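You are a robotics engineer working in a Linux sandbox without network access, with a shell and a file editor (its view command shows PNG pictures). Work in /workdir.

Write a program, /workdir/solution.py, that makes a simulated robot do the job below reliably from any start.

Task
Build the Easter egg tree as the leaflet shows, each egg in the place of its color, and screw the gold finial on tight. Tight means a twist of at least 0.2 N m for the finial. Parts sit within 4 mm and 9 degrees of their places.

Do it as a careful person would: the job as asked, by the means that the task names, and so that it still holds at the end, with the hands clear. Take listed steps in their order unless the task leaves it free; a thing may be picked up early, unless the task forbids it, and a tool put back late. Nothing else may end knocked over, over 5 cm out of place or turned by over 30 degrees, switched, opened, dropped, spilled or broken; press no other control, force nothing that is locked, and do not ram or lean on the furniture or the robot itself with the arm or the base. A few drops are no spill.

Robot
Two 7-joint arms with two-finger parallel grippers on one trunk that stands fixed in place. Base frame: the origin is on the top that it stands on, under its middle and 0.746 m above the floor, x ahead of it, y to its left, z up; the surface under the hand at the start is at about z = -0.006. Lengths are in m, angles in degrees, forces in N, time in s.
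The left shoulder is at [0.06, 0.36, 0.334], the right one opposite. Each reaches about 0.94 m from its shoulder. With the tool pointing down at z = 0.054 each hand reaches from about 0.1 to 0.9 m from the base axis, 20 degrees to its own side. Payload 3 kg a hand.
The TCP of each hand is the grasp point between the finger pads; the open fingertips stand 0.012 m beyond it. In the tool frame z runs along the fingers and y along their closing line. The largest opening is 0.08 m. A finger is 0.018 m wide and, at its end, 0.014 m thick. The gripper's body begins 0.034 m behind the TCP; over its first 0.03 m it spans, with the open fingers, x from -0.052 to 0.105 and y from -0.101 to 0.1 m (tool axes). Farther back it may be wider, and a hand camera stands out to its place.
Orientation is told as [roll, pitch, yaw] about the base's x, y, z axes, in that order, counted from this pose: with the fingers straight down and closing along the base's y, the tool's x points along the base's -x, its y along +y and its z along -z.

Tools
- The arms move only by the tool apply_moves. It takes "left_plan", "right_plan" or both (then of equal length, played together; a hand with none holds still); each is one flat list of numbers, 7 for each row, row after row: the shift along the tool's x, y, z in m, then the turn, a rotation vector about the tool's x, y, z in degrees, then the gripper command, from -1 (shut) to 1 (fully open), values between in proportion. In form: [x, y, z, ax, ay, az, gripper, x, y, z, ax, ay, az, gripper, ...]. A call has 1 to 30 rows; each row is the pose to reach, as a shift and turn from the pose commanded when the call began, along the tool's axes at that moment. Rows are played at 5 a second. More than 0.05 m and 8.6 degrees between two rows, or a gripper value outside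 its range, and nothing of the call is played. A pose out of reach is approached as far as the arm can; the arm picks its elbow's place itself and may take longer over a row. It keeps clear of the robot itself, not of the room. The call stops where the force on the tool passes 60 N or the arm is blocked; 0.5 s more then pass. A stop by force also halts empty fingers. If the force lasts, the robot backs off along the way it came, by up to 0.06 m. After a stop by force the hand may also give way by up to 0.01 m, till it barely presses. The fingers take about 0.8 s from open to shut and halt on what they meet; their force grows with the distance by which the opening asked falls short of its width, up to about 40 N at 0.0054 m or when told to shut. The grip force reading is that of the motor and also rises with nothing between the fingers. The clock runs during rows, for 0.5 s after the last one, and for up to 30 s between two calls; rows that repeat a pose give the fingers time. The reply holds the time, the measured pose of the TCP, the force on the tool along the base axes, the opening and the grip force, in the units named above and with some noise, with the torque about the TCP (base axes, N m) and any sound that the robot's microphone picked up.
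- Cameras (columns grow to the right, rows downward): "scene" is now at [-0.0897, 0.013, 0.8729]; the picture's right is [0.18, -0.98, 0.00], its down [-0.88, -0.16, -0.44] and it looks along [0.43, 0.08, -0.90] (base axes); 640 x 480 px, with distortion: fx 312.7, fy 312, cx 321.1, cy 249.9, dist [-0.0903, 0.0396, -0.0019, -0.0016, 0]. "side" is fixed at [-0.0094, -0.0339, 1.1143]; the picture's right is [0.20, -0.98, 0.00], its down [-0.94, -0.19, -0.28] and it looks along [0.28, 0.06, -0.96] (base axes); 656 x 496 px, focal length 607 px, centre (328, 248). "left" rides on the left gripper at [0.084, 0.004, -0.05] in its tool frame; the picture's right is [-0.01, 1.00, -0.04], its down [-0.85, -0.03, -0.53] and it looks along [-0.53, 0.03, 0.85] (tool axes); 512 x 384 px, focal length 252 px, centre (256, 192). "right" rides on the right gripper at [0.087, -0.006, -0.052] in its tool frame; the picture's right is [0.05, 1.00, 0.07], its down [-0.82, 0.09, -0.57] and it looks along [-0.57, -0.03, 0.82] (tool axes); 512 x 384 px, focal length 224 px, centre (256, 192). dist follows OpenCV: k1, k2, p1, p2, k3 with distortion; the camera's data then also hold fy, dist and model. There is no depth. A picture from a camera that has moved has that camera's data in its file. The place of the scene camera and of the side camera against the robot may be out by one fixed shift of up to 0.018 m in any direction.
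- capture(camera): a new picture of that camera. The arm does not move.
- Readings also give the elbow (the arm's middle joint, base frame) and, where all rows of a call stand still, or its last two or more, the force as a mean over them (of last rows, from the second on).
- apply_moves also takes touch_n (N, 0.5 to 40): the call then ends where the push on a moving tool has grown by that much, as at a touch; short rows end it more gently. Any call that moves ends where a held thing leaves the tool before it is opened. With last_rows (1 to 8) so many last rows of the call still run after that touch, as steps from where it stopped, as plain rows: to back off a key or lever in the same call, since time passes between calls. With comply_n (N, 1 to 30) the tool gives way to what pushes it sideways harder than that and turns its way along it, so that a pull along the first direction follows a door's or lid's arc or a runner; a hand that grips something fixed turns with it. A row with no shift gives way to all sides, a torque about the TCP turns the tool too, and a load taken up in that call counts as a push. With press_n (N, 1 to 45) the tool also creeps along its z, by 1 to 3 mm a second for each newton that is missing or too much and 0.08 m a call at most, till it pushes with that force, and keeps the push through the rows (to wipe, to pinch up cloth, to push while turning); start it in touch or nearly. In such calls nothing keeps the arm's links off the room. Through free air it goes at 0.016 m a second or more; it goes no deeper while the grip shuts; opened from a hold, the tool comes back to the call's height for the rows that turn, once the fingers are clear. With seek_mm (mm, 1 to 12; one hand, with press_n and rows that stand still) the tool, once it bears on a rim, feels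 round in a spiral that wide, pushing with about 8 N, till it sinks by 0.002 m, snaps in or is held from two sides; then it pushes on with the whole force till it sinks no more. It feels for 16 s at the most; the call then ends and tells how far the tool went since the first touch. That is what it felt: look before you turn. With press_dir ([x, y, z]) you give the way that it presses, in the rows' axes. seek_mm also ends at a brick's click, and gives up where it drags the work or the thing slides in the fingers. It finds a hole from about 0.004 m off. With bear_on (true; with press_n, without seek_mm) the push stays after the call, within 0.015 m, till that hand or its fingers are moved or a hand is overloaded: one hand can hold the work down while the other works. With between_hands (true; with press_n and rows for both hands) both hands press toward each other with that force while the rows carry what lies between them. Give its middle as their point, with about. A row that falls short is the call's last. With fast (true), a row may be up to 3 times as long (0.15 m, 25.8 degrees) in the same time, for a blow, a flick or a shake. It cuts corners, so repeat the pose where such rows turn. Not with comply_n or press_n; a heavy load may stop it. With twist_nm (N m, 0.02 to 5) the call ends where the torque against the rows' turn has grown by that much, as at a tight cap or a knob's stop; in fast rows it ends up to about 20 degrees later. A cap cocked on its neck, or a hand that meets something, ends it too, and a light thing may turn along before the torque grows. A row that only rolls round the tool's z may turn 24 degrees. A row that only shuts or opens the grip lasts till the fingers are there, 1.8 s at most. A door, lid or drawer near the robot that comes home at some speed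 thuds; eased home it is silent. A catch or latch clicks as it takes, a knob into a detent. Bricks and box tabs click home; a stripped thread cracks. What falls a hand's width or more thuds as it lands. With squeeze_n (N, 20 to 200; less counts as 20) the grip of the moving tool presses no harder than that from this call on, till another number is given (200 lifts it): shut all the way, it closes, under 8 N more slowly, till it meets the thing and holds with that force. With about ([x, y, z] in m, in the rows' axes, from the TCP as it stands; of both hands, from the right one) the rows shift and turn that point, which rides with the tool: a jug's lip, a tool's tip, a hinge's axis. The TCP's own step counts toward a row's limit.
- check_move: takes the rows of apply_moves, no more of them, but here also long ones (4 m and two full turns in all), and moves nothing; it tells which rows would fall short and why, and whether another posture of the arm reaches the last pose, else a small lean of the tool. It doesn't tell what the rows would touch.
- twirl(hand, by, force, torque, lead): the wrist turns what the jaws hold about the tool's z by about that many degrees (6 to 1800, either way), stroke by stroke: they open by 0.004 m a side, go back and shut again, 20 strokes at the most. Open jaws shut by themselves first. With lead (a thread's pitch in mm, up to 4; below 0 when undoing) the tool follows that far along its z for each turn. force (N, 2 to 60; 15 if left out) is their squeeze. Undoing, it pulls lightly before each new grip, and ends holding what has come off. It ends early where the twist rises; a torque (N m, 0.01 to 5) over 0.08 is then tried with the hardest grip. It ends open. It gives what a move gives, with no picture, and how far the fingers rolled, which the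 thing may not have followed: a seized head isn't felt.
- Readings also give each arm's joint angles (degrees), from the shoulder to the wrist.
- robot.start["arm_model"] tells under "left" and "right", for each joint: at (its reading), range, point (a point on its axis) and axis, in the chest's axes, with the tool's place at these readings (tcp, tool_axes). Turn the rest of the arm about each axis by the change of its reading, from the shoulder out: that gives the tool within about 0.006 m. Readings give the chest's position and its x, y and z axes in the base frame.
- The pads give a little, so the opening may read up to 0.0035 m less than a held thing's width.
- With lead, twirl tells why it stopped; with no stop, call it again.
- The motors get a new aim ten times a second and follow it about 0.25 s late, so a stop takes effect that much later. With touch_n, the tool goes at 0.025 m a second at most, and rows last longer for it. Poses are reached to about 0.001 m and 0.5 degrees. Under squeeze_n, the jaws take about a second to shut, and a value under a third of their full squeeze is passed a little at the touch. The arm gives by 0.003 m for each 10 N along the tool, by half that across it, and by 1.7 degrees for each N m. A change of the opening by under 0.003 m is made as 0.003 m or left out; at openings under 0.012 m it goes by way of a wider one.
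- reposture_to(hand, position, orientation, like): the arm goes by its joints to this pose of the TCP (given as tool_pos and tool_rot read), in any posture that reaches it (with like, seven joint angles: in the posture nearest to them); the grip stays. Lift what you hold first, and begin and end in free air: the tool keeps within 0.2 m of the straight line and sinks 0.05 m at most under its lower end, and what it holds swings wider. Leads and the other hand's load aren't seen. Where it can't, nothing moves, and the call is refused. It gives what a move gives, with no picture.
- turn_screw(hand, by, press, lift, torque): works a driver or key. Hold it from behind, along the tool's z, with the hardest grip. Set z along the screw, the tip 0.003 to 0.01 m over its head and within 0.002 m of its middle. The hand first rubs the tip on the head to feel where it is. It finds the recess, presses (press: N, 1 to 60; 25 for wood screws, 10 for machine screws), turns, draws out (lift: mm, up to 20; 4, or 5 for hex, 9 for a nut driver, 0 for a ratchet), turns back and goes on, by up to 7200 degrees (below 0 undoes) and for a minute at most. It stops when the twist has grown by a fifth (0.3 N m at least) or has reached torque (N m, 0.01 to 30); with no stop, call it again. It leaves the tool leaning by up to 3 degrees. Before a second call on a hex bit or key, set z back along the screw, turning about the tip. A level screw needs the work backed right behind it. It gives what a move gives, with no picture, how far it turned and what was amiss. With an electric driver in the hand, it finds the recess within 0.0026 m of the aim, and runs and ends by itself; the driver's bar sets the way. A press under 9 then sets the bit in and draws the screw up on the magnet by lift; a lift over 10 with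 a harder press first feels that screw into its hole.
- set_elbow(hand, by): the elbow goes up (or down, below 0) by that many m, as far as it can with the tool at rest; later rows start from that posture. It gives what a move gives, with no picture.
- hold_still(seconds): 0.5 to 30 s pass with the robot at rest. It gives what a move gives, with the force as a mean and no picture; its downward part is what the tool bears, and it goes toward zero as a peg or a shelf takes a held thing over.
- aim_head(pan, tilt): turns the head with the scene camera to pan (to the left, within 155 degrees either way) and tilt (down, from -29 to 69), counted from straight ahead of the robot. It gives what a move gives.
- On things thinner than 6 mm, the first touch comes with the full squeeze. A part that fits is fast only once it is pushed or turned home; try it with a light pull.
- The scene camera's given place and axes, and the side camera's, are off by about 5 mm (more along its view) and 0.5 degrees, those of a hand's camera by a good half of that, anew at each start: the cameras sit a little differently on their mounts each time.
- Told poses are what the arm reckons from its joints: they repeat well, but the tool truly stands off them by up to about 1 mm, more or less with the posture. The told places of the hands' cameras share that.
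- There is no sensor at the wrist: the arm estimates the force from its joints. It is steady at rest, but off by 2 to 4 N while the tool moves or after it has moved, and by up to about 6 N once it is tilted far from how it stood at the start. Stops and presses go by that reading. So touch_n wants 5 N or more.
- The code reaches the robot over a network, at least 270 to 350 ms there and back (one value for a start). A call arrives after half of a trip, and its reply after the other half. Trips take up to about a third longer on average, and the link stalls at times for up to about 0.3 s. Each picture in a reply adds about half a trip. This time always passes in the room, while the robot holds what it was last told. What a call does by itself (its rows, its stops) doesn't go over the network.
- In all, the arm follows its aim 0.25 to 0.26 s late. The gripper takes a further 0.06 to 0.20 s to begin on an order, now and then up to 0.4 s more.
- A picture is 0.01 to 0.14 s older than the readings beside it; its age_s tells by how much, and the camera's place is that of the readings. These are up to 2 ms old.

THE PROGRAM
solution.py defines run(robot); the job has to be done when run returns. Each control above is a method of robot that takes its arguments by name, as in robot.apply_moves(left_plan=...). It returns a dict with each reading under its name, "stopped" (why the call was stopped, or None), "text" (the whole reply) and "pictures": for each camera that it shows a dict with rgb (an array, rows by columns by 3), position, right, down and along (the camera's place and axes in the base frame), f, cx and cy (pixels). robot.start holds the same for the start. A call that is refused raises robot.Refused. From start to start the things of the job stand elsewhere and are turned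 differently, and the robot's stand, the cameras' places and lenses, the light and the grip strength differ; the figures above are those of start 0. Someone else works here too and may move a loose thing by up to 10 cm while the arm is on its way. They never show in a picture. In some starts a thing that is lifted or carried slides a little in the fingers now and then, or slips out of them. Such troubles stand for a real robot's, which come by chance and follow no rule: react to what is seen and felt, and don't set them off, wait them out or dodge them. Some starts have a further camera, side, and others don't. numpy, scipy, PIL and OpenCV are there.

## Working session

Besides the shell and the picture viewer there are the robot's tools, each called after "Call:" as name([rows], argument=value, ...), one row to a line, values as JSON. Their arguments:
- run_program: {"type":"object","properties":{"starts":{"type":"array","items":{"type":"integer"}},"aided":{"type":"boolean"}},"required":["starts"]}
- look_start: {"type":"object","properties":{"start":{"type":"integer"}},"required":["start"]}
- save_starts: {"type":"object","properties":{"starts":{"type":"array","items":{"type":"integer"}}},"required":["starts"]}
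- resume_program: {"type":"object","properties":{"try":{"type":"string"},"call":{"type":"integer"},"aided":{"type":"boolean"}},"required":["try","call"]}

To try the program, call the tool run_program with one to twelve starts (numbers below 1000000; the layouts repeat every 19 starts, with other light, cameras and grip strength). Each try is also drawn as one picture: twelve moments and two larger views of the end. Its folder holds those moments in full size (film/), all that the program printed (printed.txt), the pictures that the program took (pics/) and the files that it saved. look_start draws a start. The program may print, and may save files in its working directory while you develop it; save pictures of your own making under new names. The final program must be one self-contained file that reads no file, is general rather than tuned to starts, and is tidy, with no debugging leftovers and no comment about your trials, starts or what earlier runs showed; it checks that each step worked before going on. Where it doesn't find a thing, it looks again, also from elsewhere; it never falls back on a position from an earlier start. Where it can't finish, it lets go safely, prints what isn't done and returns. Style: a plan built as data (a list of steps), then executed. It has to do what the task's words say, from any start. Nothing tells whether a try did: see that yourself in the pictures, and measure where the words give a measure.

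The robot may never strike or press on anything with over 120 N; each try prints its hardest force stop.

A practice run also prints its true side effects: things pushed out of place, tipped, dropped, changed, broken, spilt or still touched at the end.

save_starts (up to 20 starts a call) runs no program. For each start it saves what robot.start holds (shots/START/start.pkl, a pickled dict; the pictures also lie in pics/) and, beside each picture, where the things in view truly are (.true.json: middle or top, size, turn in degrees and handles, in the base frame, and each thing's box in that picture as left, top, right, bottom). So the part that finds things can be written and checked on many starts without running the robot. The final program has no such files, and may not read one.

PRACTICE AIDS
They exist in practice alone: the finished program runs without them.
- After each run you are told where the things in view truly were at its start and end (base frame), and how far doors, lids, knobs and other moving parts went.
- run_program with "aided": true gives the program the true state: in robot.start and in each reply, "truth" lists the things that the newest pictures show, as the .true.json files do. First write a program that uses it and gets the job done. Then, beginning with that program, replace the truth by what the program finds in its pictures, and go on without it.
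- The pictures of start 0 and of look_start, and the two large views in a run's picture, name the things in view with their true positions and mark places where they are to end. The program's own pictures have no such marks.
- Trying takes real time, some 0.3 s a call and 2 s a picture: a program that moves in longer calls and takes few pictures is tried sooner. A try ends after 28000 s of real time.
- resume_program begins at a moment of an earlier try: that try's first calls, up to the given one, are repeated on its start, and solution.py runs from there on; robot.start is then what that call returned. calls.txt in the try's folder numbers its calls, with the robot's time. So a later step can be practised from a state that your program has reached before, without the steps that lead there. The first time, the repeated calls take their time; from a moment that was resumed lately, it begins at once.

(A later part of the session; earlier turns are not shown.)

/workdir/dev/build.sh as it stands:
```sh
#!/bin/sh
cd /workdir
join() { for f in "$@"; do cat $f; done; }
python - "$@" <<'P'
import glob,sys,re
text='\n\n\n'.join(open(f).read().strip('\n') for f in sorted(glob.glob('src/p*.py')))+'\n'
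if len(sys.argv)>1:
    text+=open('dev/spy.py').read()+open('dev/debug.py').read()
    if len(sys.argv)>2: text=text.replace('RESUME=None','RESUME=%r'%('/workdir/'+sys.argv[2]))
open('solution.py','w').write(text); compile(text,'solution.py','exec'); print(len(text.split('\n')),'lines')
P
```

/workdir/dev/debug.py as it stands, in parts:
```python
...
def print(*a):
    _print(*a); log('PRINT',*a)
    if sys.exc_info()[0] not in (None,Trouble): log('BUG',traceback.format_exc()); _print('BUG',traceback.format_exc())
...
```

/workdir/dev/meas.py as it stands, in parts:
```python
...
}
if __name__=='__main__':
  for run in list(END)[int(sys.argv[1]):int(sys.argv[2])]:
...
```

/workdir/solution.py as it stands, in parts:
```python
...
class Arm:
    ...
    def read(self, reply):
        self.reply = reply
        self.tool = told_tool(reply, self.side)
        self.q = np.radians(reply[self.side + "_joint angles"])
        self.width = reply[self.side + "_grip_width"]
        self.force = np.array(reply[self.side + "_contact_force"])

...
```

View /tmp/a1.png

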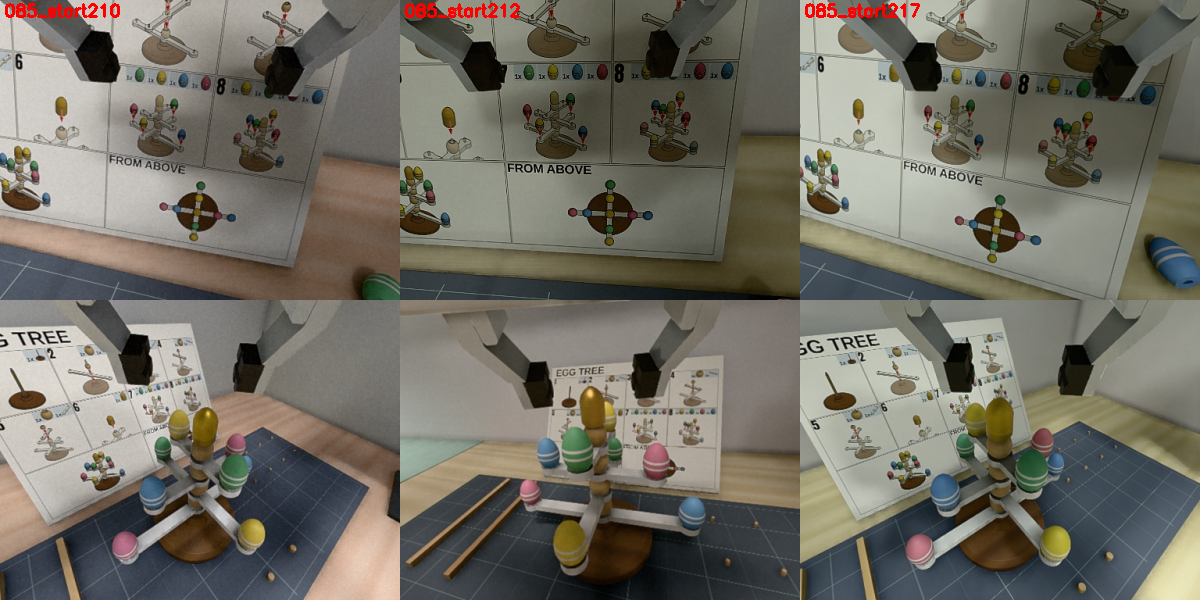

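View /tmp/a2.png

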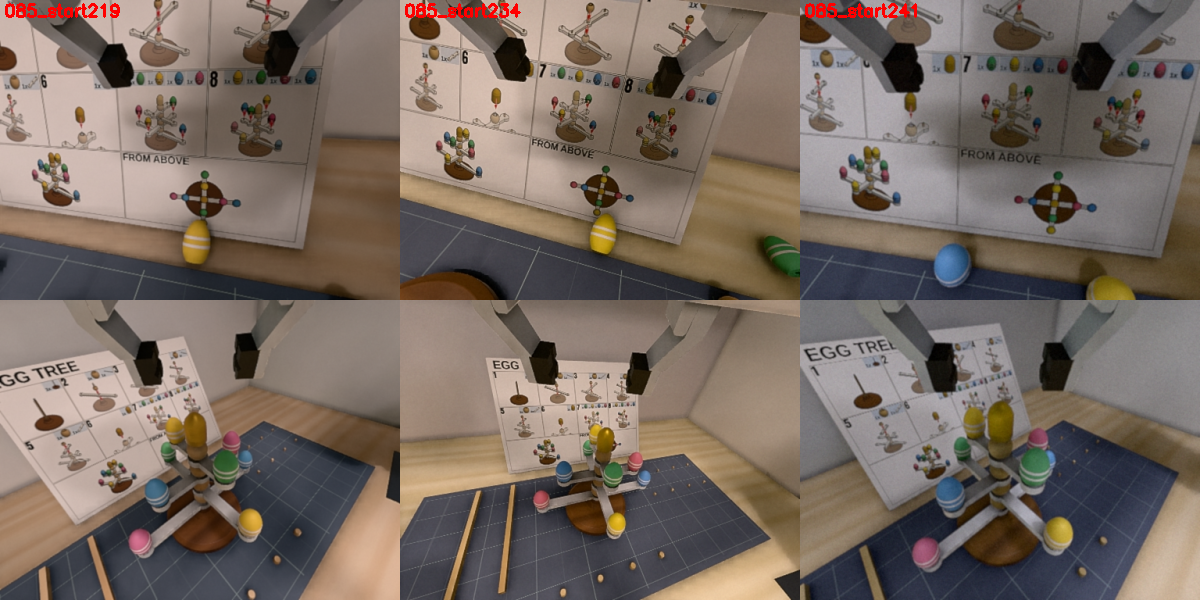

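Call:
run_program(starts=[221,223,225,226,227,232])

```text
start 221: the program ran to its end; ended at 1707 s after 1035 calls; force stops 0; side effects: none; picture: runs/086_start221/film.png
truly, at the start (base frame, m): longest branch middle [0.349, 0.253, 0.027], turned 87.0 degrees; spacer bead middle [0.146, -0.053, 0.012], turned -130.0 degrees; pink peg egg middle [0.289, -0.394, 0.02], turned 172.0 degrees; blue peg egg middle [0.305, -0.189, 0.027], turned 164.0 degrees; long branch middle [0.461, 0.24, 0.027], turned -81.0 degrees; spacer bead middle [0.188, -0.165, 0.02], turned 112.0 degrees; yellow peg egg middle [0.261, -0.054, 0.027], turned -92.0 degrees; green peg egg middle [0.326, -0.09, 0.027], turned -96.0 degrees; short branch middle [0.268, 0.257, 0.027], turned 107.0 degrees; spacer bead middle [0.481, -0.147, 0.02], turned -136.0 degrees; blue peg egg middle [0.418, -0.39, 0.02], turned -125.0 degrees; pink peg egg middle [0.367, -0.253, 0.027], turned 67.0 degrees; shortest branch middle [0.393, 0.251, 0.027], turned 90.0 degrees; spacer bead middle [0.375, -0.343, 0.02], turned 108.0 degrees; green peg egg middle [0.214, 0.281, 0.027], turned 173.0 degrees; yellow peg egg middle [0.45, -0.242, 0.027], turned 32.0 degrees
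truly, at the end (base frame, m): longest branch middle [0.364, 0.024, 0.061], turned 91.0 degrees; spacer bead middle [0.365, 0.024, 0.18], turned 114.0 degrees; pink peg egg middle [0.363, 0.142, 0.081], turned -22.0 degrees; blue peg egg middle [0.365, 0.094, 0.152], turned 3.0 degrees; long branch middle [0.365, 0.024, 0.096], turned 0.0 degrees; spacer bead middle [0.365, 0.023, 0.109], turned 140.0 degrees; yellow peg egg middle [0.418, 0.023, 0.187], turned 47.0 degrees; green peg egg middle [0.462, 0.023, 0.117], turned 159.0 degrees; short branch middle [0.365, 0.023, 0.131], turned 90.0 degrees; spacer bead middle [0.365, 0.024, 0.074], turned -150.0 degrees; blue peg egg middle [0.365, -0.094, 0.081], turned 131.0 degrees; pink peg egg middle [0.366, -0.047, 0.152], turned -9.0 degrees; shortest branch middle [0.365, 0.024, 0.167], turned -1.0 degrees; spacer bead middle [0.365, 0.023, 0.144], turned 178.0 degrees; green peg egg middle [0.312, 0.025, 0.187], turned 37.0 degrees; yellow peg egg middle [0.269, 0.024, 0.117], turned -178.0 degrees
To start the finial on its thread: the finial is not where it was.
To start the finial on its thread: the part has left the left hand.
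To keep the shortest branch straight: the shortest branch is still askew.
To keep the shortest branch straight: the shortest branch is still askew.
The finial takes 0.54 N m.
The tree is built and its finial is tight.

start 223: the program ran to its end; ended at 1423 s after 897 calls; force stops 0; side effects: none; picture: runs/086_start223/film.png
truly, at the start (base frame, m): longest branch middle [0.34, 0.218, 0.028], turned 96.0 degrees; spacer bead middle [0.176, -0.106, 0.012], turned 125.0 degrees; pink peg egg middle [0.52, -0.287, 0.028], turned -66.0 degrees; blue peg egg middle [0.275, 0.063, 0.028], turned -119.0 degrees; long branch middle [0.449, 0.212, 0.028], turned 84.0 degrees; spacer bead middle [0.523, -0.099, 0.02], turned 70.0 degrees; yellow peg egg middle [0.343, -0.202, 0.028], turned 15.0 degrees; green peg egg middle [0.466, -0.416, 0.02], turned 0.0 degrees; short branch middle [0.28, 0.222, 0.028], turned 106.0 degrees; spacer bead middle [0.167, 0.077, 0.012], turned 11.0 degrees; blue peg egg middle [0.554, -0.412, 0.02], turned 25.0 degrees; pink peg egg middle [0.629, -0.335, 0.013], turned 149.0 degrees; shortest branch middle [0.398, 0.225, 0.028], turned 83.0 degrees; spacer bead middle [0.206, -0.237, 0.012], turned 40.0 degrees; green peg egg middle [0.432, -0.259, 0.028], turned -125.0 degrees; yellow peg egg middle [0.526, -0.234, 0.028], turned 122.0 degrees
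truly, at the end (base frame, m): longest branch middle [0.399, -0.008, 0.062], turned -81.0 degrees; spacer bead middle [0.398, -0.007, 0.112], turned 107.0 degrees; pink peg egg middle [0.38, 0.111, 0.083], turned 172.0 degrees; blue peg egg middle [0.391, 0.065, 0.155], turned -149.0 degrees; long branch middle [0.399, -0.007, 0.098], turned -171.0 degrees; spacer bead middle [0.399, -0.008, 0.075], turned 84.0 degrees; yellow peg egg middle [0.301, -0.022, 0.119], turned 44.0 degrees; green peg egg middle [0.345, -0.012, 0.192], turned 120.0 degrees; short branch middle [0.399, -0.008, 0.134], turned -84.0 degrees; spacer bead middle [0.399, -0.008, 0.184], turned -130.0 degrees; blue peg egg middle [0.417, -0.127, 0.083], turned -124.0 degrees; pink peg egg middle [0.407, -0.079, 0.155], turned 146.0 degrees; shortest branch middle [0.399, -0.008, 0.171], turned -175.0 degrees; spacer bead middle [0.398, -0.007, 0.148], turned -88.0 degrees; green peg egg middle [0.496, 0.008, 0.119], turned -46.0 degrees; yellow peg egg middle [0.453, -0.003, 0.192], turned -58.0 degrees
To clear the ground round the stand: something nearby is not where it was.
The finial takes 0.48 N m.
The tree is built and its finial is tight.

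start 225: the program ran to its end; ended at 1444 s after 875 calls; force stops 0; side effects: none; picture: runs/086_start225/film.png
truly, at the start (base frame, m): longest branch middle [0.37, 0.221, 0.027], turned -96.0 degrees; spacer bead middle [0.173, -0.026, 0.012], turned 24.0 degrees; pink peg egg middle [0.505, 0.027, 0.027], turned -101.0 degrees; blue peg egg middle [0.322, -0.37, 0.027], turned 133.0 degrees; long branch middle [0.479, 0.229, 0.027], turned 95.0 degrees; spacer bead middle [0.317, -0.186, 0.02], turned -139.0 degrees; yellow peg egg middle [0.195, -0.182, 0.027], turned 79.0 degrees; green peg egg middle [0.371, -0.4, 0.027], turned -50.0 degrees; short branch middle [0.296, 0.234, 0.027], turned 76.0 degrees; spacer bead middle [0.333, -0.316, 0.02], turned 7.0 degrees; blue peg egg middle [0.36, -0.44, 0.02], turned 6.0 degrees; pink peg egg middle [0.53, -0.316, 0.013], turned 90.0 degrees; shortest branch middle [0.415, 0.209, 0.027], turned 81.0 degrees; spacer bead middle [0.131, -0.131, 0.012], turned 71.0 degrees; green peg egg middle [0.239, -0.149, 0.027], turned -95.0 degrees; yellow peg egg middle [0.525, -0.389, 0.013], turned -91.0 degrees
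truly, at the end (base frame, m): longest branch middle [0.381, -0.02, 0.063], turned -94.0 degrees; spacer bead middle [0.381, -0.02, 0.151], turned -71.0 degrees; pink peg egg middle [0.39, 0.104, 0.084], turned 64.0 degrees; blue peg egg middle [0.388, 0.055, 0.159], turned -107.0 degrees; long branch middle [0.381, -0.02, 0.1], turned -4.0 degrees; spacer bead middle [0.381, -0.02, 0.076], turned -77.0 degrees; yellow peg egg middle [0.28, -0.014, 0.122], turned -86.0 degrees; green peg egg middle [0.483, -0.027, 0.122], turned -20.0 degrees; short branch middle [0.381, -0.02, 0.137], turned 85.0 degrees; spacer bead middle [0.381, -0.02, 0.114], turned 80.0 degrees; blue peg egg middle [0.372, -0.144, 0.084], turned 20.0 degrees; pink peg egg middle [0.375, -0.094, 0.159], turned -125.0 degrees; shortest branch middle [0.381, -0.02, 0.174], turned -6.0 degrees; spacer bead middle [0.381, -0.02, 0.188], turned -59.0 degrees; green peg egg middle [0.326, -0.014, 0.196], turned -50.0 degrees; yellow peg egg middle [0.435, -0.025, 0.196], turned -26.0 degrees
To clear the ground round the stand: the finial cannot be put down as it sits in the hand.
The finial takes 0.47 N m.
The tree is built and its finial is tight.

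start 226: the program ran to its end; ended at 1455 s after 902 calls; force stops 0; side effects: none; picture: runs/086_start226/film.png
truly, at the start (base frame, m): longest branch middle [0.39, 0.215, 0.02], turned 73.0 degrees; spacer bead middle [0.166, 0.209, 0.005], turned -171.0 degrees; pink peg egg middle [0.398, -0.441, 0.013], turned 95.0 degrees; blue peg egg middle [0.297, -0.431, 0.013], turned 106.0 degrees; long branch middle [0.522, 0.204, 0.02], turned 74.0 degrees; spacer bead middle [0.175, 0.028, 0.005], turned 175.0 degrees; yellow peg egg middle [0.32, -0.246, 0.02], turned -36.0 degrees; green peg egg middle [0.334, -0.317, 0.02], turned -130.0 degrees; short branch middle [0.321, 0.229, 0.02], turned -92.0 degrees; spacer bead middle [0.399, -0.205, 0.013], turned -11.0 degrees; blue peg egg middle [0.494, -0.453, 0.013], turned 53.0 degrees; pink peg egg middle [0.49, -0.2, 0.02], turned 43.0 degrees; shortest branch middle [0.443, 0.21, 0.02], turned 85.0 degrees; spacer bead middle [0.169, 0.112, 0.005], turned -20.0 degrees; green peg egg middle [0.231, -0.036, 0.02], turned -118.0 degrees; yellow peg egg middle [0.379, -0.328, 0.02], turned 163.0 degrees
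truly, at the end (base frame, m): longest branch middle [0.398, -0.025, 0.055], turned 86.0 degrees; spacer bead middle [0.398, -0.025, 0.179], turned -71.0 degrees; pink peg egg middle [0.406, 0.097, 0.076], turned 155.0 degrees; blue peg egg middle [0.404, 0.049, 0.15], turned 46.0 degrees; long branch middle [0.398, -0.024, 0.092], turned -4.0 degrees; spacer bead middle [0.398, -0.025, 0.069], turned -138.0 degrees; yellow peg egg middle [0.452, -0.029, 0.187], turned -172.0 degrees; green peg egg middle [0.344, -0.021, 0.187], turned -57.0 degrees; short branch middle [0.398, -0.025, 0.129], turned -94.0 degrees; spacer bead middle [0.398, -0.025, 0.105], turned 33.0 degrees; blue peg egg middle [0.389, -0.146, 0.076], turned -83.0 degrees; pink peg egg middle [0.392, -0.099, 0.15], turned 160.0 degrees; shortest branch middle [0.398, -0.025, 0.165], turned -4.0 degrees; spacer bead middle [0.398, -0.025, 0.142], turned 39.0 degrees; green peg egg middle [0.498, -0.031, 0.113], turned 122.0 degrees; yellow peg egg middle [0.297, -0.017, 0.113], turned 1.0 degrees
To thread a bead on the shortest branch: the bead is not where it was.
The finial takes 0.69 N m.
The tree is built and its finial is tight.

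start 227: the program ran to its end; ended at 1622 s after 960 calls; force stops 0; side effects: none; picture: runs/086_start227/film.png
truly, at the start (base frame, m): longest branch middle [0.338, 0.284, 0.023], turned 84.0 degrees; spacer bead middle [0.147, 0.208, 0.008], turned -166.0 degrees; pink peg egg middle [0.187, -0.144, 0.023], turned 29.0 degrees; blue peg egg middle [0.276, -0.364, 0.015], turned 37.0 degrees; long branch middle [0.46, 0.277, 0.023], turned 78.0 degrees; spacer bead middle [0.441, -0.045, 0.015], turned -135.0 degrees; yellow peg egg middle [0.421, -0.246, 0.023], turned -121.0 degrees; green peg egg middle [0.271, -0.082, 0.023], turned -117.0 degrees; short branch middle [0.254, 0.289, 0.019], turned 57.0 degrees; spacer bead middle [0.142, 0.08, 0.008], turned 145.0 degrees; blue peg egg middle [0.273, -0.221, 0.023], turned 115.0 degrees; pink peg egg middle [0.365, -0.161, 0.023], turned 107.0 degrees; shortest branch middle [0.381, 0.285, 0.023], turned -99.0 degrees; spacer bead middle [0.125, 0.019, 0.008], turned -80.0 degrees; green peg egg middle [0.268, -0.286, 0.023], turned -95.0 degrees; yellow peg egg middle [0.435, -0.359, 0.015], turned -115.0 degrees
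truly, at the end (base frame, m): longest branch middle [0.347, 0.05, 0.057], turned 85.0 degrees; spacer bead middle [0.347, 0.05, 0.177], turned -131.0 degrees; pink peg egg middle [0.357, 0.168, 0.077], turned 91.0 degrees; blue peg egg middle [0.357, 0.122, 0.149], turned 128.0 degrees; long branch middle [0.347, 0.05, 0.093], turned -6.0 degrees; spacer bead middle [0.347, 0.05, 0.106], turned -106.0 degrees; yellow peg egg middle [0.25, 0.06, 0.113], turned 74.0 degrees; green peg egg middle [0.294, 0.057, 0.185], turned -162.0 degrees; short branch middle [0.347, 0.05, 0.128], turned 82.0 degrees; spacer bead middle [0.347, 0.05, 0.07], turned 71.0 degrees; blue peg egg middle [0.336, -0.068, 0.077], turned 26.0 degrees; pink peg egg middle [0.338, -0.021, 0.149], turned 63.0 degrees; shortest branch middle [0.347, 0.05, 0.164], turned -8.0 degrees; spacer bead middle [0.347, 0.05, 0.141], turned -4.0 degrees; green peg egg middle [0.445, 0.039, 0.113], turned -79.0 degrees; yellow peg egg middle [0.399, 0.043, 0.185], turned -175.0 degrees
The finial takes 0.44 N m.
The tree is built and its finial is tight.

start 232: the program ran to its end; ended at 1471 s after 908 calls; force stops 0; side effects: none; picture: runs/086_start232/film.png
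truly, at the start (base frame, m): longest branch middle [0.361, 0.321, 0.024], turned 112.0 degrees; spacer bead middle [0.232, 0.234, 0.016], turned -31.0 degrees; pink peg egg middle [0.41, -0.121, 0.024], turned 6.0 degrees; blue peg egg middle [0.558, -0.265, 0.024], turned 77.0 degrees; long branch middle [0.455, 0.331, 0.024], turned 103.0 degrees; spacer bead middle [0.457, 0.008, 0.016], turned -102.0 degrees; yellow peg egg middle [0.479, -0.098, 0.024], turned 71.0 degrees; green peg egg middle [0.329, 0.185, 0.024], turned 128.0 degrees; short branch middle [0.277, 0.318, 0.024], turned -82.0 degrees; spacer bead middle [0.19, 0.303, 0.016], turned 27.0 degrees; blue peg egg middle [0.595, -0.125, 0.009], turned 77.0 degrees; pink peg egg middle [0.327, -0.086, 0.024], turned 31.0 degrees; shortest branch middle [0.409, 0.335, 0.024], turned -77.0 degrees; spacer bead middle [0.369, -0.37, 0.008], turned -64.0 degrees; green peg egg middle [0.404, -0.187, 0.024], turned 58.0 degrees; yellow peg egg middle [0.485, -0.318, 0.016], turned 88.0 degrees
truly, at the end (base frame, m): longest branch middle [0.404, 0.095, 0.059], turned 97.0 degrees; spacer bead middle [0.404, 0.095, 0.11], turned -179.0 degrees; pink peg egg middle [0.41, 0.021, 0.156], turned 21.0 degrees; blue peg egg middle [0.418, -0.028, 0.081], turned 33.0 degrees; long branch middle [0.404, 0.096, 0.096], turned -175.0 degrees; spacer bead middle [0.404, 0.095, 0.073], turned -143.0 degrees; yellow peg egg middle [0.459, 0.099, 0.193], turned 176.0 degrees; green peg egg middle [0.506, 0.106, 0.118], turned 99.0 degrees; short branch middle [0.403, 0.096, 0.134], turned -85.0 degrees; spacer bead middle [0.404, 0.095, 0.185], turned 66.0 degrees; blue peg egg middle [0.397, 0.171, 0.155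], turned -58.0 degrees; pink peg egg middle [0.389, 0.219, 0.081], turned -89.0 degrees; shortest branch middle [0.403, 0.096, 0.171], turned -177.0 degrees; spacer bead middle [0.404, 0.095, 0.148], turned -11.0 degrees; green peg egg middle [0.348, 0.093, 0.193], turned 149.0 degrees; yellow peg egg middle [0.302, 0.087, 0.118], turned -166.0 degrees
The finial takes 0.54 N m.
To set the blue egg on the short branch: the blue egg cannot be taken as it seems to lie.
The tree is built and its finial is tight.
```

```bash
cd /workdir && cmp solution.py dev/solution_v085.py && echo same; python - <<'E'
t=open('dev/meas.py').read()
if '086_start221' not in t:
  t=t.replace("if __name__=='__main__':","""END={
 '086_start221':[(363,142),(365,-94),(462,23),(269,24),(365,94),(366,-47),(418,23),(312,25),(365,23.6)],
 '086_start223':[(380,111),(417,-127),(496,8),(301,-22),(391,65),(407,-79),(453,-3),(345,-12),(398.8,-7.6)],
 '086_start225':[(390,104),(372,-144),(483,-27),(280,-14),(388,55),(375,-94),(435,-25),(326,-14),(381,-20)],
 '086_start226':[(406,97),(389,-146),(498,-31),(297,-17),(404,49),(392,-99),(452,-29),(344,-21),(398,-24.9)],
 '086_start227':[(357,168),(336,-68),(445,39),(250,60),(357,122),(338,-21),(399,43),(294,57),(347,50)],
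 '086_start232':[(389,219),(418,-28),(506,106),(302,87),(397,171),(410,21),(459,99),(348,93),(403.8,95.4)],
}
if __name__=='__main__':""")
  open('dev/meas.py','w').write(t)
E
R=$(ls runs | grep ^086_); python -m dev.meas 0 6; python -m dev.g2 /tmp/g.png $R; python -m dev.chk 086_start221 086_start223 086_start225; cp /tmp/a.png /tmp/a1.png; python -m dev.chk 086_start226 086_start227 086_start232; cp /tmp/a.png /tmp/a2.png
```

```text
same
086_start221 mat yaw -0.5 post moved 2.2 mm branch deg [1.0, 0.2, 0.9, -0.6] worst egg 3.1 mm
086_start223 mat yaw 6.5 post moved 2.8 mm branch deg [2.4, 2.3, -0.1, -1.7] worst egg 5.3 mm
086_start225 mat yaw -4.8 post moved 3.9 mm branch deg [0.6, 1.1, -0.2, -1.0] worst egg 2.5 mm
086_start226 mat yaw -5.0 post moved 1.3 mm branch deg [1.0, 1.0, 0.4, 0.8] worst egg 2.7 mm
086_start227 mat yaw -6.0 post moved 0.6 mm branch deg [0.9, -0.1, -1.5, -1.6] worst egg 2.6 mm
086_start232 mat yaw 6.4 post moved 1.4 mm branch deg [0.3, -1.1, -1.5, -3.3] worst egg 3.9 mm
086_start221 stand turned 0.5 corr 0.27 next 0.13 moved [-1.583  1.737 -0.242]
086_start223 stand turned 2.5 corr 0.27 next 0.12 moved [-0.812  2.651  0.238]
086_start225 stand turned 1.5 corr 0.33 next 0.10 moved [-3.706  0.498  0.552]
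086_start226 stand turned 2.0 corr 0.26 next 0.11 moved [ 0.809 -1.606  0.273]
086_start227 stand turned 0.5 corr 0.06 next 0.04 moved [ 0.418 -0.296  0.988]
086_start232 stand turned 1.0 corr 0.23 next 0.11 moved [1.391 1.061 0.19 ]
```

View /tmp/a1.png

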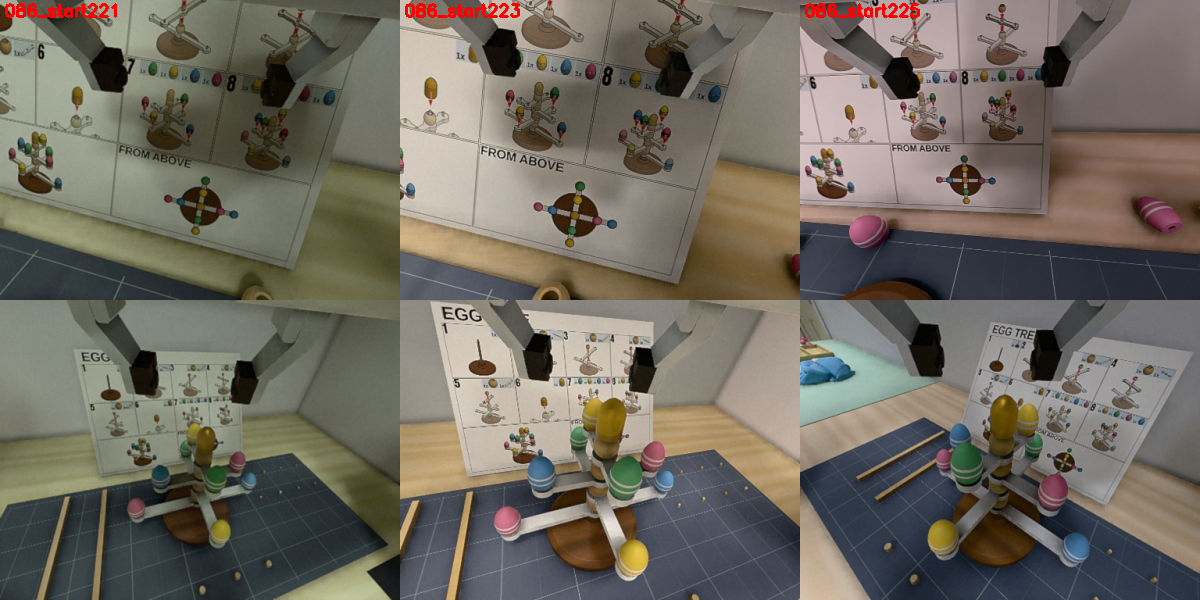

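View /tmp/a2.png

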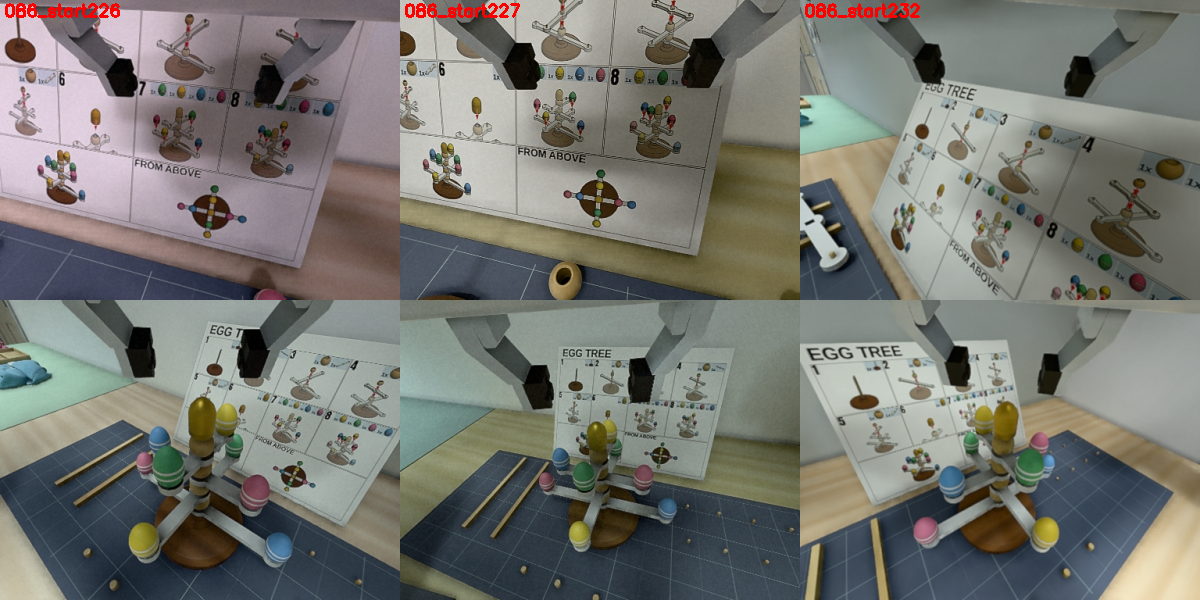

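```bash
cd /workdir && cmp solution.py dev/solution_v085.py && echo same; python - <<'E'
import numpy as np
D={234:(1.0,[-0.2,-1.2,-1.8,-2.3]),241:(0,[0.2,-0.4,-1.5,-1.4]),210:(.5,[.8,1.3,.5,-1.1]),212:(1.5,[.3,-.3,-1.2,-1.3]),217:(1,[.5,-.6,-.8,-2.3]),219:(.5,[.9,.8,.9,1]),
221:(.5,[1,.2,.9,-.6]),223:(2.5,[2.4,2.3,-.1,-1.7]),225:(1.5,[.6,1.1,-.2,-1]),226:(2,[1,1,.4,.8]),227:(.5,[.9,-.1,-1.5,-1.6]),232:(1,[.3,-1.1,-1.5,-3.3])}
R=np.array([126.7,103.9,76.55,56.25])*.96
rel=np.array([np.array(b)-s for s,b in D.values()])
print('branch turn against the stand: mean',rel.mean(0).round(2),'sd',rel.std(0).round(2))
for extra in 0,.3,.5,.6,.7,.9:
    mm=np.abs(np.radians(rel+extra*np.arange(4))*R).max(1); print('DRAG',round(.7+extra,1),'worst peg mm',mm.round(1).tolist())
E
python - <<'E'
import glob,cv2,numpy as np
P=sorted(glob.glob('/workdir/runs/086_start232/pics/*_[lr]*.png'),key=lambda p:int(p.split('/')[-1].split('_')[0]))
P=[p for p in P if not p.split('/')[-1].startswith('000')]
cv2.imwrite('/tmp/a3.png',np.hstack([cv2.imread(P[k]) for k in (6,7)]))
E
```

```text
same
branch turn against the stand: mean [-0.32 -0.79 -1.53 -2.28] sd [0.64 0.92 1.12 1.35]
DRAG 0.7 worst peg mm [3.8, 1.9, 1.5, 3.5, 3.1, 0.8, 1.1, 4.0, 2.4, 2.1, 2.6, 4.1]
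DRAG 1.0 worst peg mm [3.3, 1.2, 1.9, 2.7, 2.3, 1.3, 1.3, 3.1, 1.9, 2.1, 1.8, 3.2]
DRAG 1.2 worst peg mm [3.0, 0.6, 2.3, 2.5, 1.9, 1.9, 1.8, 2.5, 1.9, 2.1, 1.3, 2.8]
DRAG 1.3 worst peg mm [2.8, 0.4, 2.4, 2.5, 1.7, 2.2, 2.1, 2.3, 1.9, 2.1, 1.0, 2.6]
DRAG 1.4 worst peg mm [2.6, 0.7, 2.6, 2.5, 1.6, 2.5, 2.3, 2.0, 1.9, 2.1, 0.8, 2.4]
DRAG 1.6 worst peg mm [2.5, 1.2, 3.0, 2.5, 1.2, 3.0, 2.8, 1.4, 1.9, 2.1, 0.8, 2.1]
```

View /tmp/a3.png

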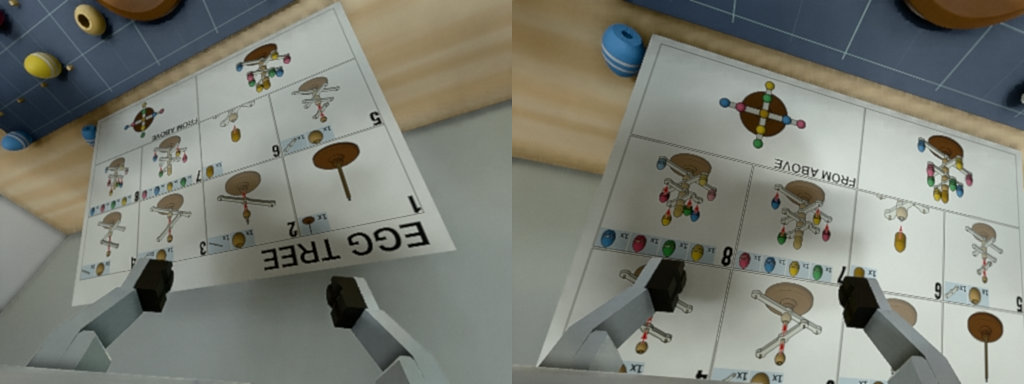

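```bash
cd /workdir && cat > dev/e_tmp.py <<'E'
from dev.ed import sub
sub("    DRAG = 0.7  #","    DRAG = 1.3  #")
E
python -m dev.e_tmp && dev/build.sh && diff solution.py dev/solution_v085.py; cp solution.py dev/solution_v087.py
```

```text
2537 lines
2099c2099
<     DRAG = 1.3  # degrees by which tightening turns each branch against the one below it
---
>     DRAG = 0.7  # degrees by which tightening turns each branch against the one below it
```

Call:
run_program(starts=[228,230,233,235,242,251])

```text
start 228: the program ran to its end; ended at 1458 s after 885 calls; force stops 0; side effects: none; picture: runs/087_start228/film.png
truly, at the start (base frame, m): longest branch middle [0.361, 0.333, 0.024], turned 86.0 degrees; spacer bead middle [0.472, -0.049, 0.016], turned -168.0 degrees; pink peg egg middle [0.499, 0.13, 0.024], turned 79.0 degrees; blue peg egg middle [0.437, -0.224, 0.024], turned -119.0 degrees; long branch middle [0.488, 0.333, 0.024], turned 80.0 degrees; spacer bead middle [0.218, 0.259, 0.016], turned -115.0 degrees; yellow peg egg middle [0.269, 0.018, 0.024], turned 102.0 degrees; green peg egg middle [0.446, -0.298, 0.024], turned 145.0 degrees; short branch middle [0.275, 0.324, 0.024], turned 80.0 degrees; spacer bead middle [0.17, 0.17, 0.008], turned 75.0 degrees; blue peg egg middle [0.36, -0.131, 0.024], turned -44.0 degrees; pink peg egg middle [0.573, -0.32, 0.009], turned 94.0 degrees; shortest branch middle [0.421, 0.334, 0.024], turned 102.0 degrees; spacer bead middle [0.144, -0.044, 0.008], turned 6.0 degrees; green peg egg middle [0.522, -0.203, 0.024], turned -56.0 degrees; yellow peg egg middle [0.348, -0.3, 0.024], turned -141.0 degrees
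truly, at the end (base frame, m): longest branch middle [0.397, 0.082, 0.06], turned 91.0 degrees; spacer bead middle [0.397, 0.081, 0.074], turned 41.0 degrees; pink peg egg middle [0.395, 0.208, 0.082], turned 49.0 degrees; blue peg egg middle [0.4, -0.045, 0.082], turned 46.0 degrees; long branch middle [0.397, 0.081, 0.098], turned 1.0 degrees; spacer bead middle [0.397, 0.081, 0.15], turned 17.0 degrees; yellow peg egg middle [0.454, 0.083, 0.196], turned -34.0 degrees; green peg egg middle [0.501, 0.084, 0.12], turned -37.0 degrees; short branch middle [0.397, 0.081, 0.136], turned 92.0 degrees; spacer bead middle [0.397, 0.081, 0.188], turned 116.0 degrees; blue peg egg middle [0.394, 0.157, 0.158], turned -162.0 degrees; pink peg egg middle [0.4, 0.005, 0.158], turned -161.0 degrees; shortest branch middle [0.397, 0.081, 0.174], turned -178.0 degrees; spacer bead middle [0.397, 0.081, 0.112], turned -98.0 degrees; green peg egg middle [0.341, 0.08, 0.196], turned -176.0 degrees; yellow peg egg middle [0.293, 0.079, 0.12], turned -21.0 degrees
The finial takes 0.56 N m.
The tree is built and its finial is tight.

start 230: the program ran to its end; ended at 1484 s after 904 calls; force stops 0; side effects: none; picture: runs/087_start230/film.png
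truly, at the start (base frame, m): longest branch middle [0.344, 0.278, 0.028], turned 89.0 degrees; spacer bead middle [0.169, 0.05, 0.013], turned -135.0 degrees; pink peg egg middle [0.348, -0.322, 0.028], turned 0.0 degrees; blue peg egg middle [0.206, 0.274, 0.028], turned 28.0 degrees; long branch middle [0.445, 0.265, 0.028], turned -93.0 degrees; spacer bead middle [0.098, -0.032, 0.013], turned 113.0 degrees; yellow peg egg middle [0.397, -0.209, 0.028], turned 44.0 degrees; green peg egg middle [0.325, -0.183, 0.028], turned -86.0 degrees; short branch middle [0.28, 0.286, 0.028], turned 90.0 degrees; spacer bead middle [0.482, -0.092, 0.021], turned -141.0 degrees; blue peg egg middle [0.35, -0.117, 0.028], turned -147.0 degrees; pink peg egg middle [0.565, -0.239, 0.014], turned -17.0 degrees; shortest branch middle [0.394, 0.267, 0.028], turned 93.0 degrees; spacer bead middle [0.38, -0.284, 0.021], turned -35.0 degrees; green peg egg middle [0.232, -0.175, 0.028], turned -148.0 degrees; yellow peg egg middle [0.445, -0.369, 0.02], turned -143.0 degrees
truly, at the end (base frame, m): longest branch middle [0.373, 0.047, 0.062], turned 92.0 degrees; spacer bead middle [0.372, 0.047, 0.147], turned -126.0 degrees; pink peg egg middle [0.369, 0.167, 0.083], turned 120.0 degrees; blue peg egg middle [0.37, 0.119, 0.155], turned 163.0 degrees; long branch middle [0.373, 0.047, 0.098], turned 3.0 degrees; spacer bead middle [0.373, 0.047, 0.183], turned -176.0 degrees; yellow peg egg middle [0.275, 0.043, 0.119], turned -106.0 degrees; green peg egg middle [0.319, 0.046, 0.19], turned 124.0 degrees; short branch middle [0.372, 0.047, 0.134], turned 92.0 degrees; spacer bead middle [0.373, 0.046, 0.075], turned -97.0 degrees; blue peg egg middle [0.376, -0.072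, 0.083], turned -177.0 degrees; pink peg egg middle [0.374, -0.025, 0.155], turned 42.0 degrees; shortest branch middle [0.373, 0.047, 0.17], turned 2.0 degrees; spacer bead middle [0.372, 0.047, 0.111], turned -80.0 degrees; green peg egg middle [0.471, 0.052, 0.119], turned -148.0 degrees; yellow peg egg middle [0.426, 0.048, 0.19], turned -158.0 degrees
The finial takes 0.57 N m.
The tree is built and its finial is tight.

start 233: the program ran to its end; ended at 1518 s after 923 calls; force stops 0; side effects: none; picture: runs/087_start233/film.png
truly, at the start (base frame, m): longest branch middle [0.315, 0.296, 0.024], turned 96.0 degrees; spacer bead middle [0.143, 0.107, 0.009], turned 116.0 degrees; pink peg egg middle [0.489, -0.319, 0.016], turned 14.0 degrees; blue peg egg middle [0.553, -0.302, 0.016], turned -48.0 degrees; long branch middle [0.429, 0.318, 0.024], turned 93.0 degrees; spacer bead middle [0.372, -0.245, 0.016], turned -97.0 degrees; yellow peg egg middle [0.371, -0.158, 0.024], turned -66.0 degrees; green peg egg middle [0.571, -0.154, 0.01], turned 95.0 degrees; short branch middle [0.265, 0.302, 0.024], turned 93.0 degrees; spacer bead middle [0.19, -0.09, 0.01], turned -160.0 degrees; blue peg egg middle [0.479, -0.006, 0.024], turned 126.0 degrees; pink peg egg middle [0.212, 0.206, 0.024], turned 140.0 degrees; shortest branch middle [0.371, 0.303, 0.024], turned 107.0 degrees; spacer bead middle [0.49, 0.05, 0.016], turned -150.0 degrees; green peg egg middle [0.17, 0.288, 0.024], turned 34.0 degrees; yellow peg egg middle [0.457, -0.181, 0.024], turned 23.0 degrees
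truly, at the end (base frame, m): longest branch middle [0.371, 0.073, 0.057], turned 95.0 degrees; spacer bead middle [0.371, 0.073, 0.141], turned 52.0 degrees; pink peg egg middle [0.377, 0.004, 0.148], turned -150.0 degrees; blue peg egg middle [0.364, 0.144, 0.148], turned 56.0 degrees; long branch middle [0.371, 0.074, 0.092], turned 4.0 degrees; spacer bead middle [0.371, 0.073, 0.105], turned -161.0 degrees; yellow peg egg middle [0.275, 0.066, 0.113], turned -51.0 degrees; green peg egg middle [0.318, 0.069, 0.183], turned 146.0 degrees; short branch middle [0.371, 0.074, 0.128], turned 95.0 degrees; spacer bead middle [0.37, 0.073, 0.176], turned 30.0 degrees; blue peg egg middle [0.38, -0.043, 0.078], turned -160.0 degrees; pink peg egg middle [0.361, 0.19, 0.077], turned -71.0 degrees; shortest branch middle [0.37, 0.073, 0.163], turned 5.0 degrees; spacer bead middle [0.371, 0.073, 0.07], turned -20.0 degrees; green peg egg middle [0.467, 0.081, 0.113], turned 33.0 degrees; yellow peg egg middle [0.422, 0.078, 0.183], turned -52.0 degrees
The finial takes 0.51 N m.
The tree is built and its finial is tight.

start 235: the program ran to its end; ended at 1300 s after 850 calls; force stops 1, the hardest at 80 N; side effects: none; picture: runs/087_start235/film.png
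truly, at the start (base frame, m): longest branch middle [0.361, 0.234, 0.024], turned 88.0 degrees; spacer bead middle [0.169, 0.045, 0.009], turned 69.0 degrees; pink peg egg middle [0.403, -0.26, 0.023], turned 175.0 degrees; blue peg egg middle [0.364, -0.431, 0.016], turned 125.0 degrees; long branch middle [0.472, 0.226, 0.024], turned 103.0 degrees; spacer bead middle [0.209, -0.156, 0.016], turned 91.0 degrees; yellow peg egg middle [0.334, -0.263, 0.023], turned -133.0 degrees; green peg egg middle [0.469, -0.43, 0.016], turned -2.0 degrees; short branch middle [0.277, 0.227, 0.02], turned -67.0 degrees; spacer bead middle [0.267, -0.121, 0.016], turned -73.0 degrees; blue peg egg middle [0.22, 0.139, 0.024], turned -104.0 degrees; pink peg egg middle [0.426, -0.372, 0.024], turned -126.0 degrees; shortest branch middle [0.412, 0.218, 0.024], turned 86.0 degrees; spacer bead middle [0.348, -0.123, 0.016], turned 38.0 degrees; green peg egg middle [0.355, -0.315, 0.023], turned -6.0 degrees; yellow peg egg middle [0.344, -0.204, 0.023], turned 55.0 degrees
truly, at the end (base frame, m): longest branch middle [0.368, -0.015, 0.058], turned 87.0 degrees; spacer bead middle [0.368, -0.015, 0.18], turned -99.0 degrees; pink peg egg middle [0.373, 0.105, 0.079], turned -79.0 degrees; blue peg egg middle [0.371, 0.057, 0.151], turned 170.0 degrees; long branch middle [0.368, -0.015, 0.094], turned 177.0 degrees; spacer bead middle [0.368, -0.015, 0.107], turned 116.0 degrees; yellow peg egg middle [0.269, -0.01, 0.115], turned 32.0 degrees; green peg egg middle [0.467, -0.02, 0.115], turned 73.0 degrees; short branch middle [0.368, -0.015, 0.13], turned -93.0 degrees; spacer bead middle [0.368, -0.015, 0.071], turned -66.0 degrees; blue peg egg middle [0.363, -0.135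, 0.079], turned 136.0 degrees; pink peg egg middle [0.365, -0.087, 0.151], turned 174.0 degrees; shortest branch middle [0.368, -0.015, 0.166], turned -4.0 degrees; spacer bead middle [0.368, -0.015, 0.144], turned -131.0 degrees; green peg egg middle [0.314, -0.011, 0.187], turned 174.0 degrees; yellow peg egg middle [0.421, -0.018, 0.187], turned 145.0 degrees
Looking from elsewhere: the left arm did not arrive: stopped (left hand): the force on the tool passed its limit at 80 N (the readings are from after the stop); the commanded pose is now the measured one
Looking from elsewhere: the left arm did not arrive: stopped (left hand): the arm was blocked; the commanded pose is now the measured one
To clear the ground round the stand: the bead is not where it was.
The finial takes 0.54 N m.
The tree is built and its finial is tight.

start 242: the program ran to its end; ended at 1389 s after 866 calls; force stops 0; side effects: none; picture: runs/087_start242/film.png
truly, at the start (base frame, m): longest branch middle [0.34, 0.218, 0.028], turned 96.0 degrees; spacer bead middle [0.176, -0.106, 0.012], turned 125.0 degrees; pink peg egg middle [0.52, -0.287, 0.028], turned -66.0 degrees; blue peg egg middle [0.275, 0.063, 0.028], turned -119.0 degrees; long branch middle [0.449, 0.212, 0.028], turned 84.0 degrees; spacer bead middle [0.523, -0.099, 0.02], turned 70.0 degrees; yellow peg egg middle [0.343, -0.202, 0.028], turned 15.0 degrees; green peg egg middle [0.466, -0.416, 0.02], turned 0.0 degrees; short branch middle [0.28, 0.222, 0.028], turned 106.0 degrees; spacer bead middle [0.167, 0.077, 0.012], turned 11.0 degrees; blue peg egg middle [0.554, -0.412, 0.02], turned 25.0 degrees; pink peg egg middle [0.622, -0.336, 0.013], turned 143.0 degrees;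 shortest branch middle [0.398, 0.225, 0.028], turned 83.0 degrees; spacer bead middle [0.206, -0.237, 0.012], turned 40.0 degrees; green peg egg middle [0.432, -0.259, 0.028], turned -125.0 degrees; yellow peg egg middle [0.526, -0.234, 0.028], turned 122.0 degrees
truly, at the end (base frame, m): longest branch middle [0.4, -0.01, 0.062], turned 96.0 degrees; spacer bead middle [0.4, -0.01, 0.075], turned 64.0 degrees; pink peg egg middle [0.388, 0.11, 0.083], turned 170.0 degrees; blue peg egg middle [0.392, 0.062, 0.155], turned -165.0 degrees; long branch middle [0.4, -0.011, 0.098], turned -174.0 degrees; spacer bead middle [0.4, -0.01, 0.184], turned 35.0 degrees; yellow peg egg middle [0.453, -0.004, 0.192], turned 135.0 degrees; green peg egg middle [0.347, -0.016, 0.192], turned 60.0 degrees; short branch middle [0.399, -0.011, 0.134], turned -84.0 degrees; spacer bead middle [0.399, -0.011, 0.148], turned -158.0 degrees; blue peg egg middle [0.412, -0.13, 0.083], turned -129.0 degrees; pink peg egg middle [0.407, -0.082, 0.155], turned 146.0 degrees; shortest branch middle [0.4, -0.01, 0.171], turned -174.0 degrees; spacer bead middle [0.4, -0.01, 0.112], turned 83.0 degrees; green peg egg middle [0.498, 0.0, 0.119], turned -125.0 degrees; yellow peg egg middle [0.302, -0.021, 0.119], turned 32.0 degrees
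To thread on the longest branch: something nearby is not where it was.
The finial takes 0.61 N m.
The blue egg is hard to make out in the hand.
The tree is built and its finial is tight.

start 251: the program ran to its end; ended at 1600 s after 947 calls; force stops 0; side effects: none; picture: runs/087_start251/film.png
truly, at the start (base frame, m): longest branch middle [0.361, 0.321, 0.024], turned 112.0 degrees; spacer bead middle [0.232, 0.234, 0.016], turned -31.0 degrees; pink peg egg middle [0.41, -0.121, 0.024], turned 6.0 degrees; blue peg egg middle [0.558, -0.265, 0.024], turned 77.0 degrees; long branch middle [0.455, 0.331, 0.024], turned 103.0 degrees; spacer bead middle [0.457, 0.008, 0.016], turned -102.0 degrees; yellow peg egg middle [0.479, -0.098, 0.024], turned 71.0 degrees; green peg egg middle [0.329, 0.185, 0.024], turned 128.0 degrees; short branch middle [0.277, 0.318, 0.024], turned -82.0 degrees; spacer bead middle [0.19, 0.303, 0.016], turned 27.0 degrees; blue peg egg middle [0.6, -0.124, 0.009], turned 98.0 degrees; pink peg egg middle [0.327, -0.086, 0.024], turned 31.0 degrees; shortest branch middle [0.409, 0.335, 0.024], turned -77.0 degrees; spacer bead middle [0.371, -0.375, 0.008], turned -63.0 degrees; green peg egg middle [0.404, -0.187, 0.024], turned 58.0 degrees; yellow peg egg middle [0.452, -0.339, 0.009], turned 129.0 degrees
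truly, at the end (base frame, m): longest branch middle [0.402, 0.094, 0.059], turned -83.0 degrees; spacer bead middle [0.402, 0.094, 0.11], turned 177.0 degrees; pink peg egg middle [0.412, 0.02, 0.155], turned 20.0 degrees; blue peg egg middle [0.417, -0.029, 0.081], turned 32.0 degrees; long branch middle [0.402, 0.095, 0.096], turned -174.0 degrees; spacer bead middle [0.402, 0.094, 0.073], turned 65.0 degrees; yellow peg egg middle [0.301, 0.083, 0.118], turned -79.0 degrees; green peg egg middle [0.504, 0.106, 0.118], turned -21.0 degrees; short branch middle [0.402, 0.094, 0.134], turned -83.0 degrees; spacer bead middle [0.402, 0.095, 0.185], turned -36.0 degrees; blue peg egg middle [0.392, 0.169, 0.156], turned -64.0 degrees; pink peg egg middle [0.387, 0.218, 0.081], turned -89.0 degrees; shortest branch middle [0.402, 0.095, 0.171], turned -173.0 degrees; spacer bead middle [0.402, 0.095, 0.148], turned 24.0 degrees; green peg egg middle [0.347, 0.088, 0.193], turned 103.0 degrees; yellow peg egg middle [0.457, 0.102, 0.193], turned 11.0 degrees
To clear the ground round the stand: the finial is not where it was.
The finial takes 0.42 N m.
The tree is built and its finial is tight.
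```

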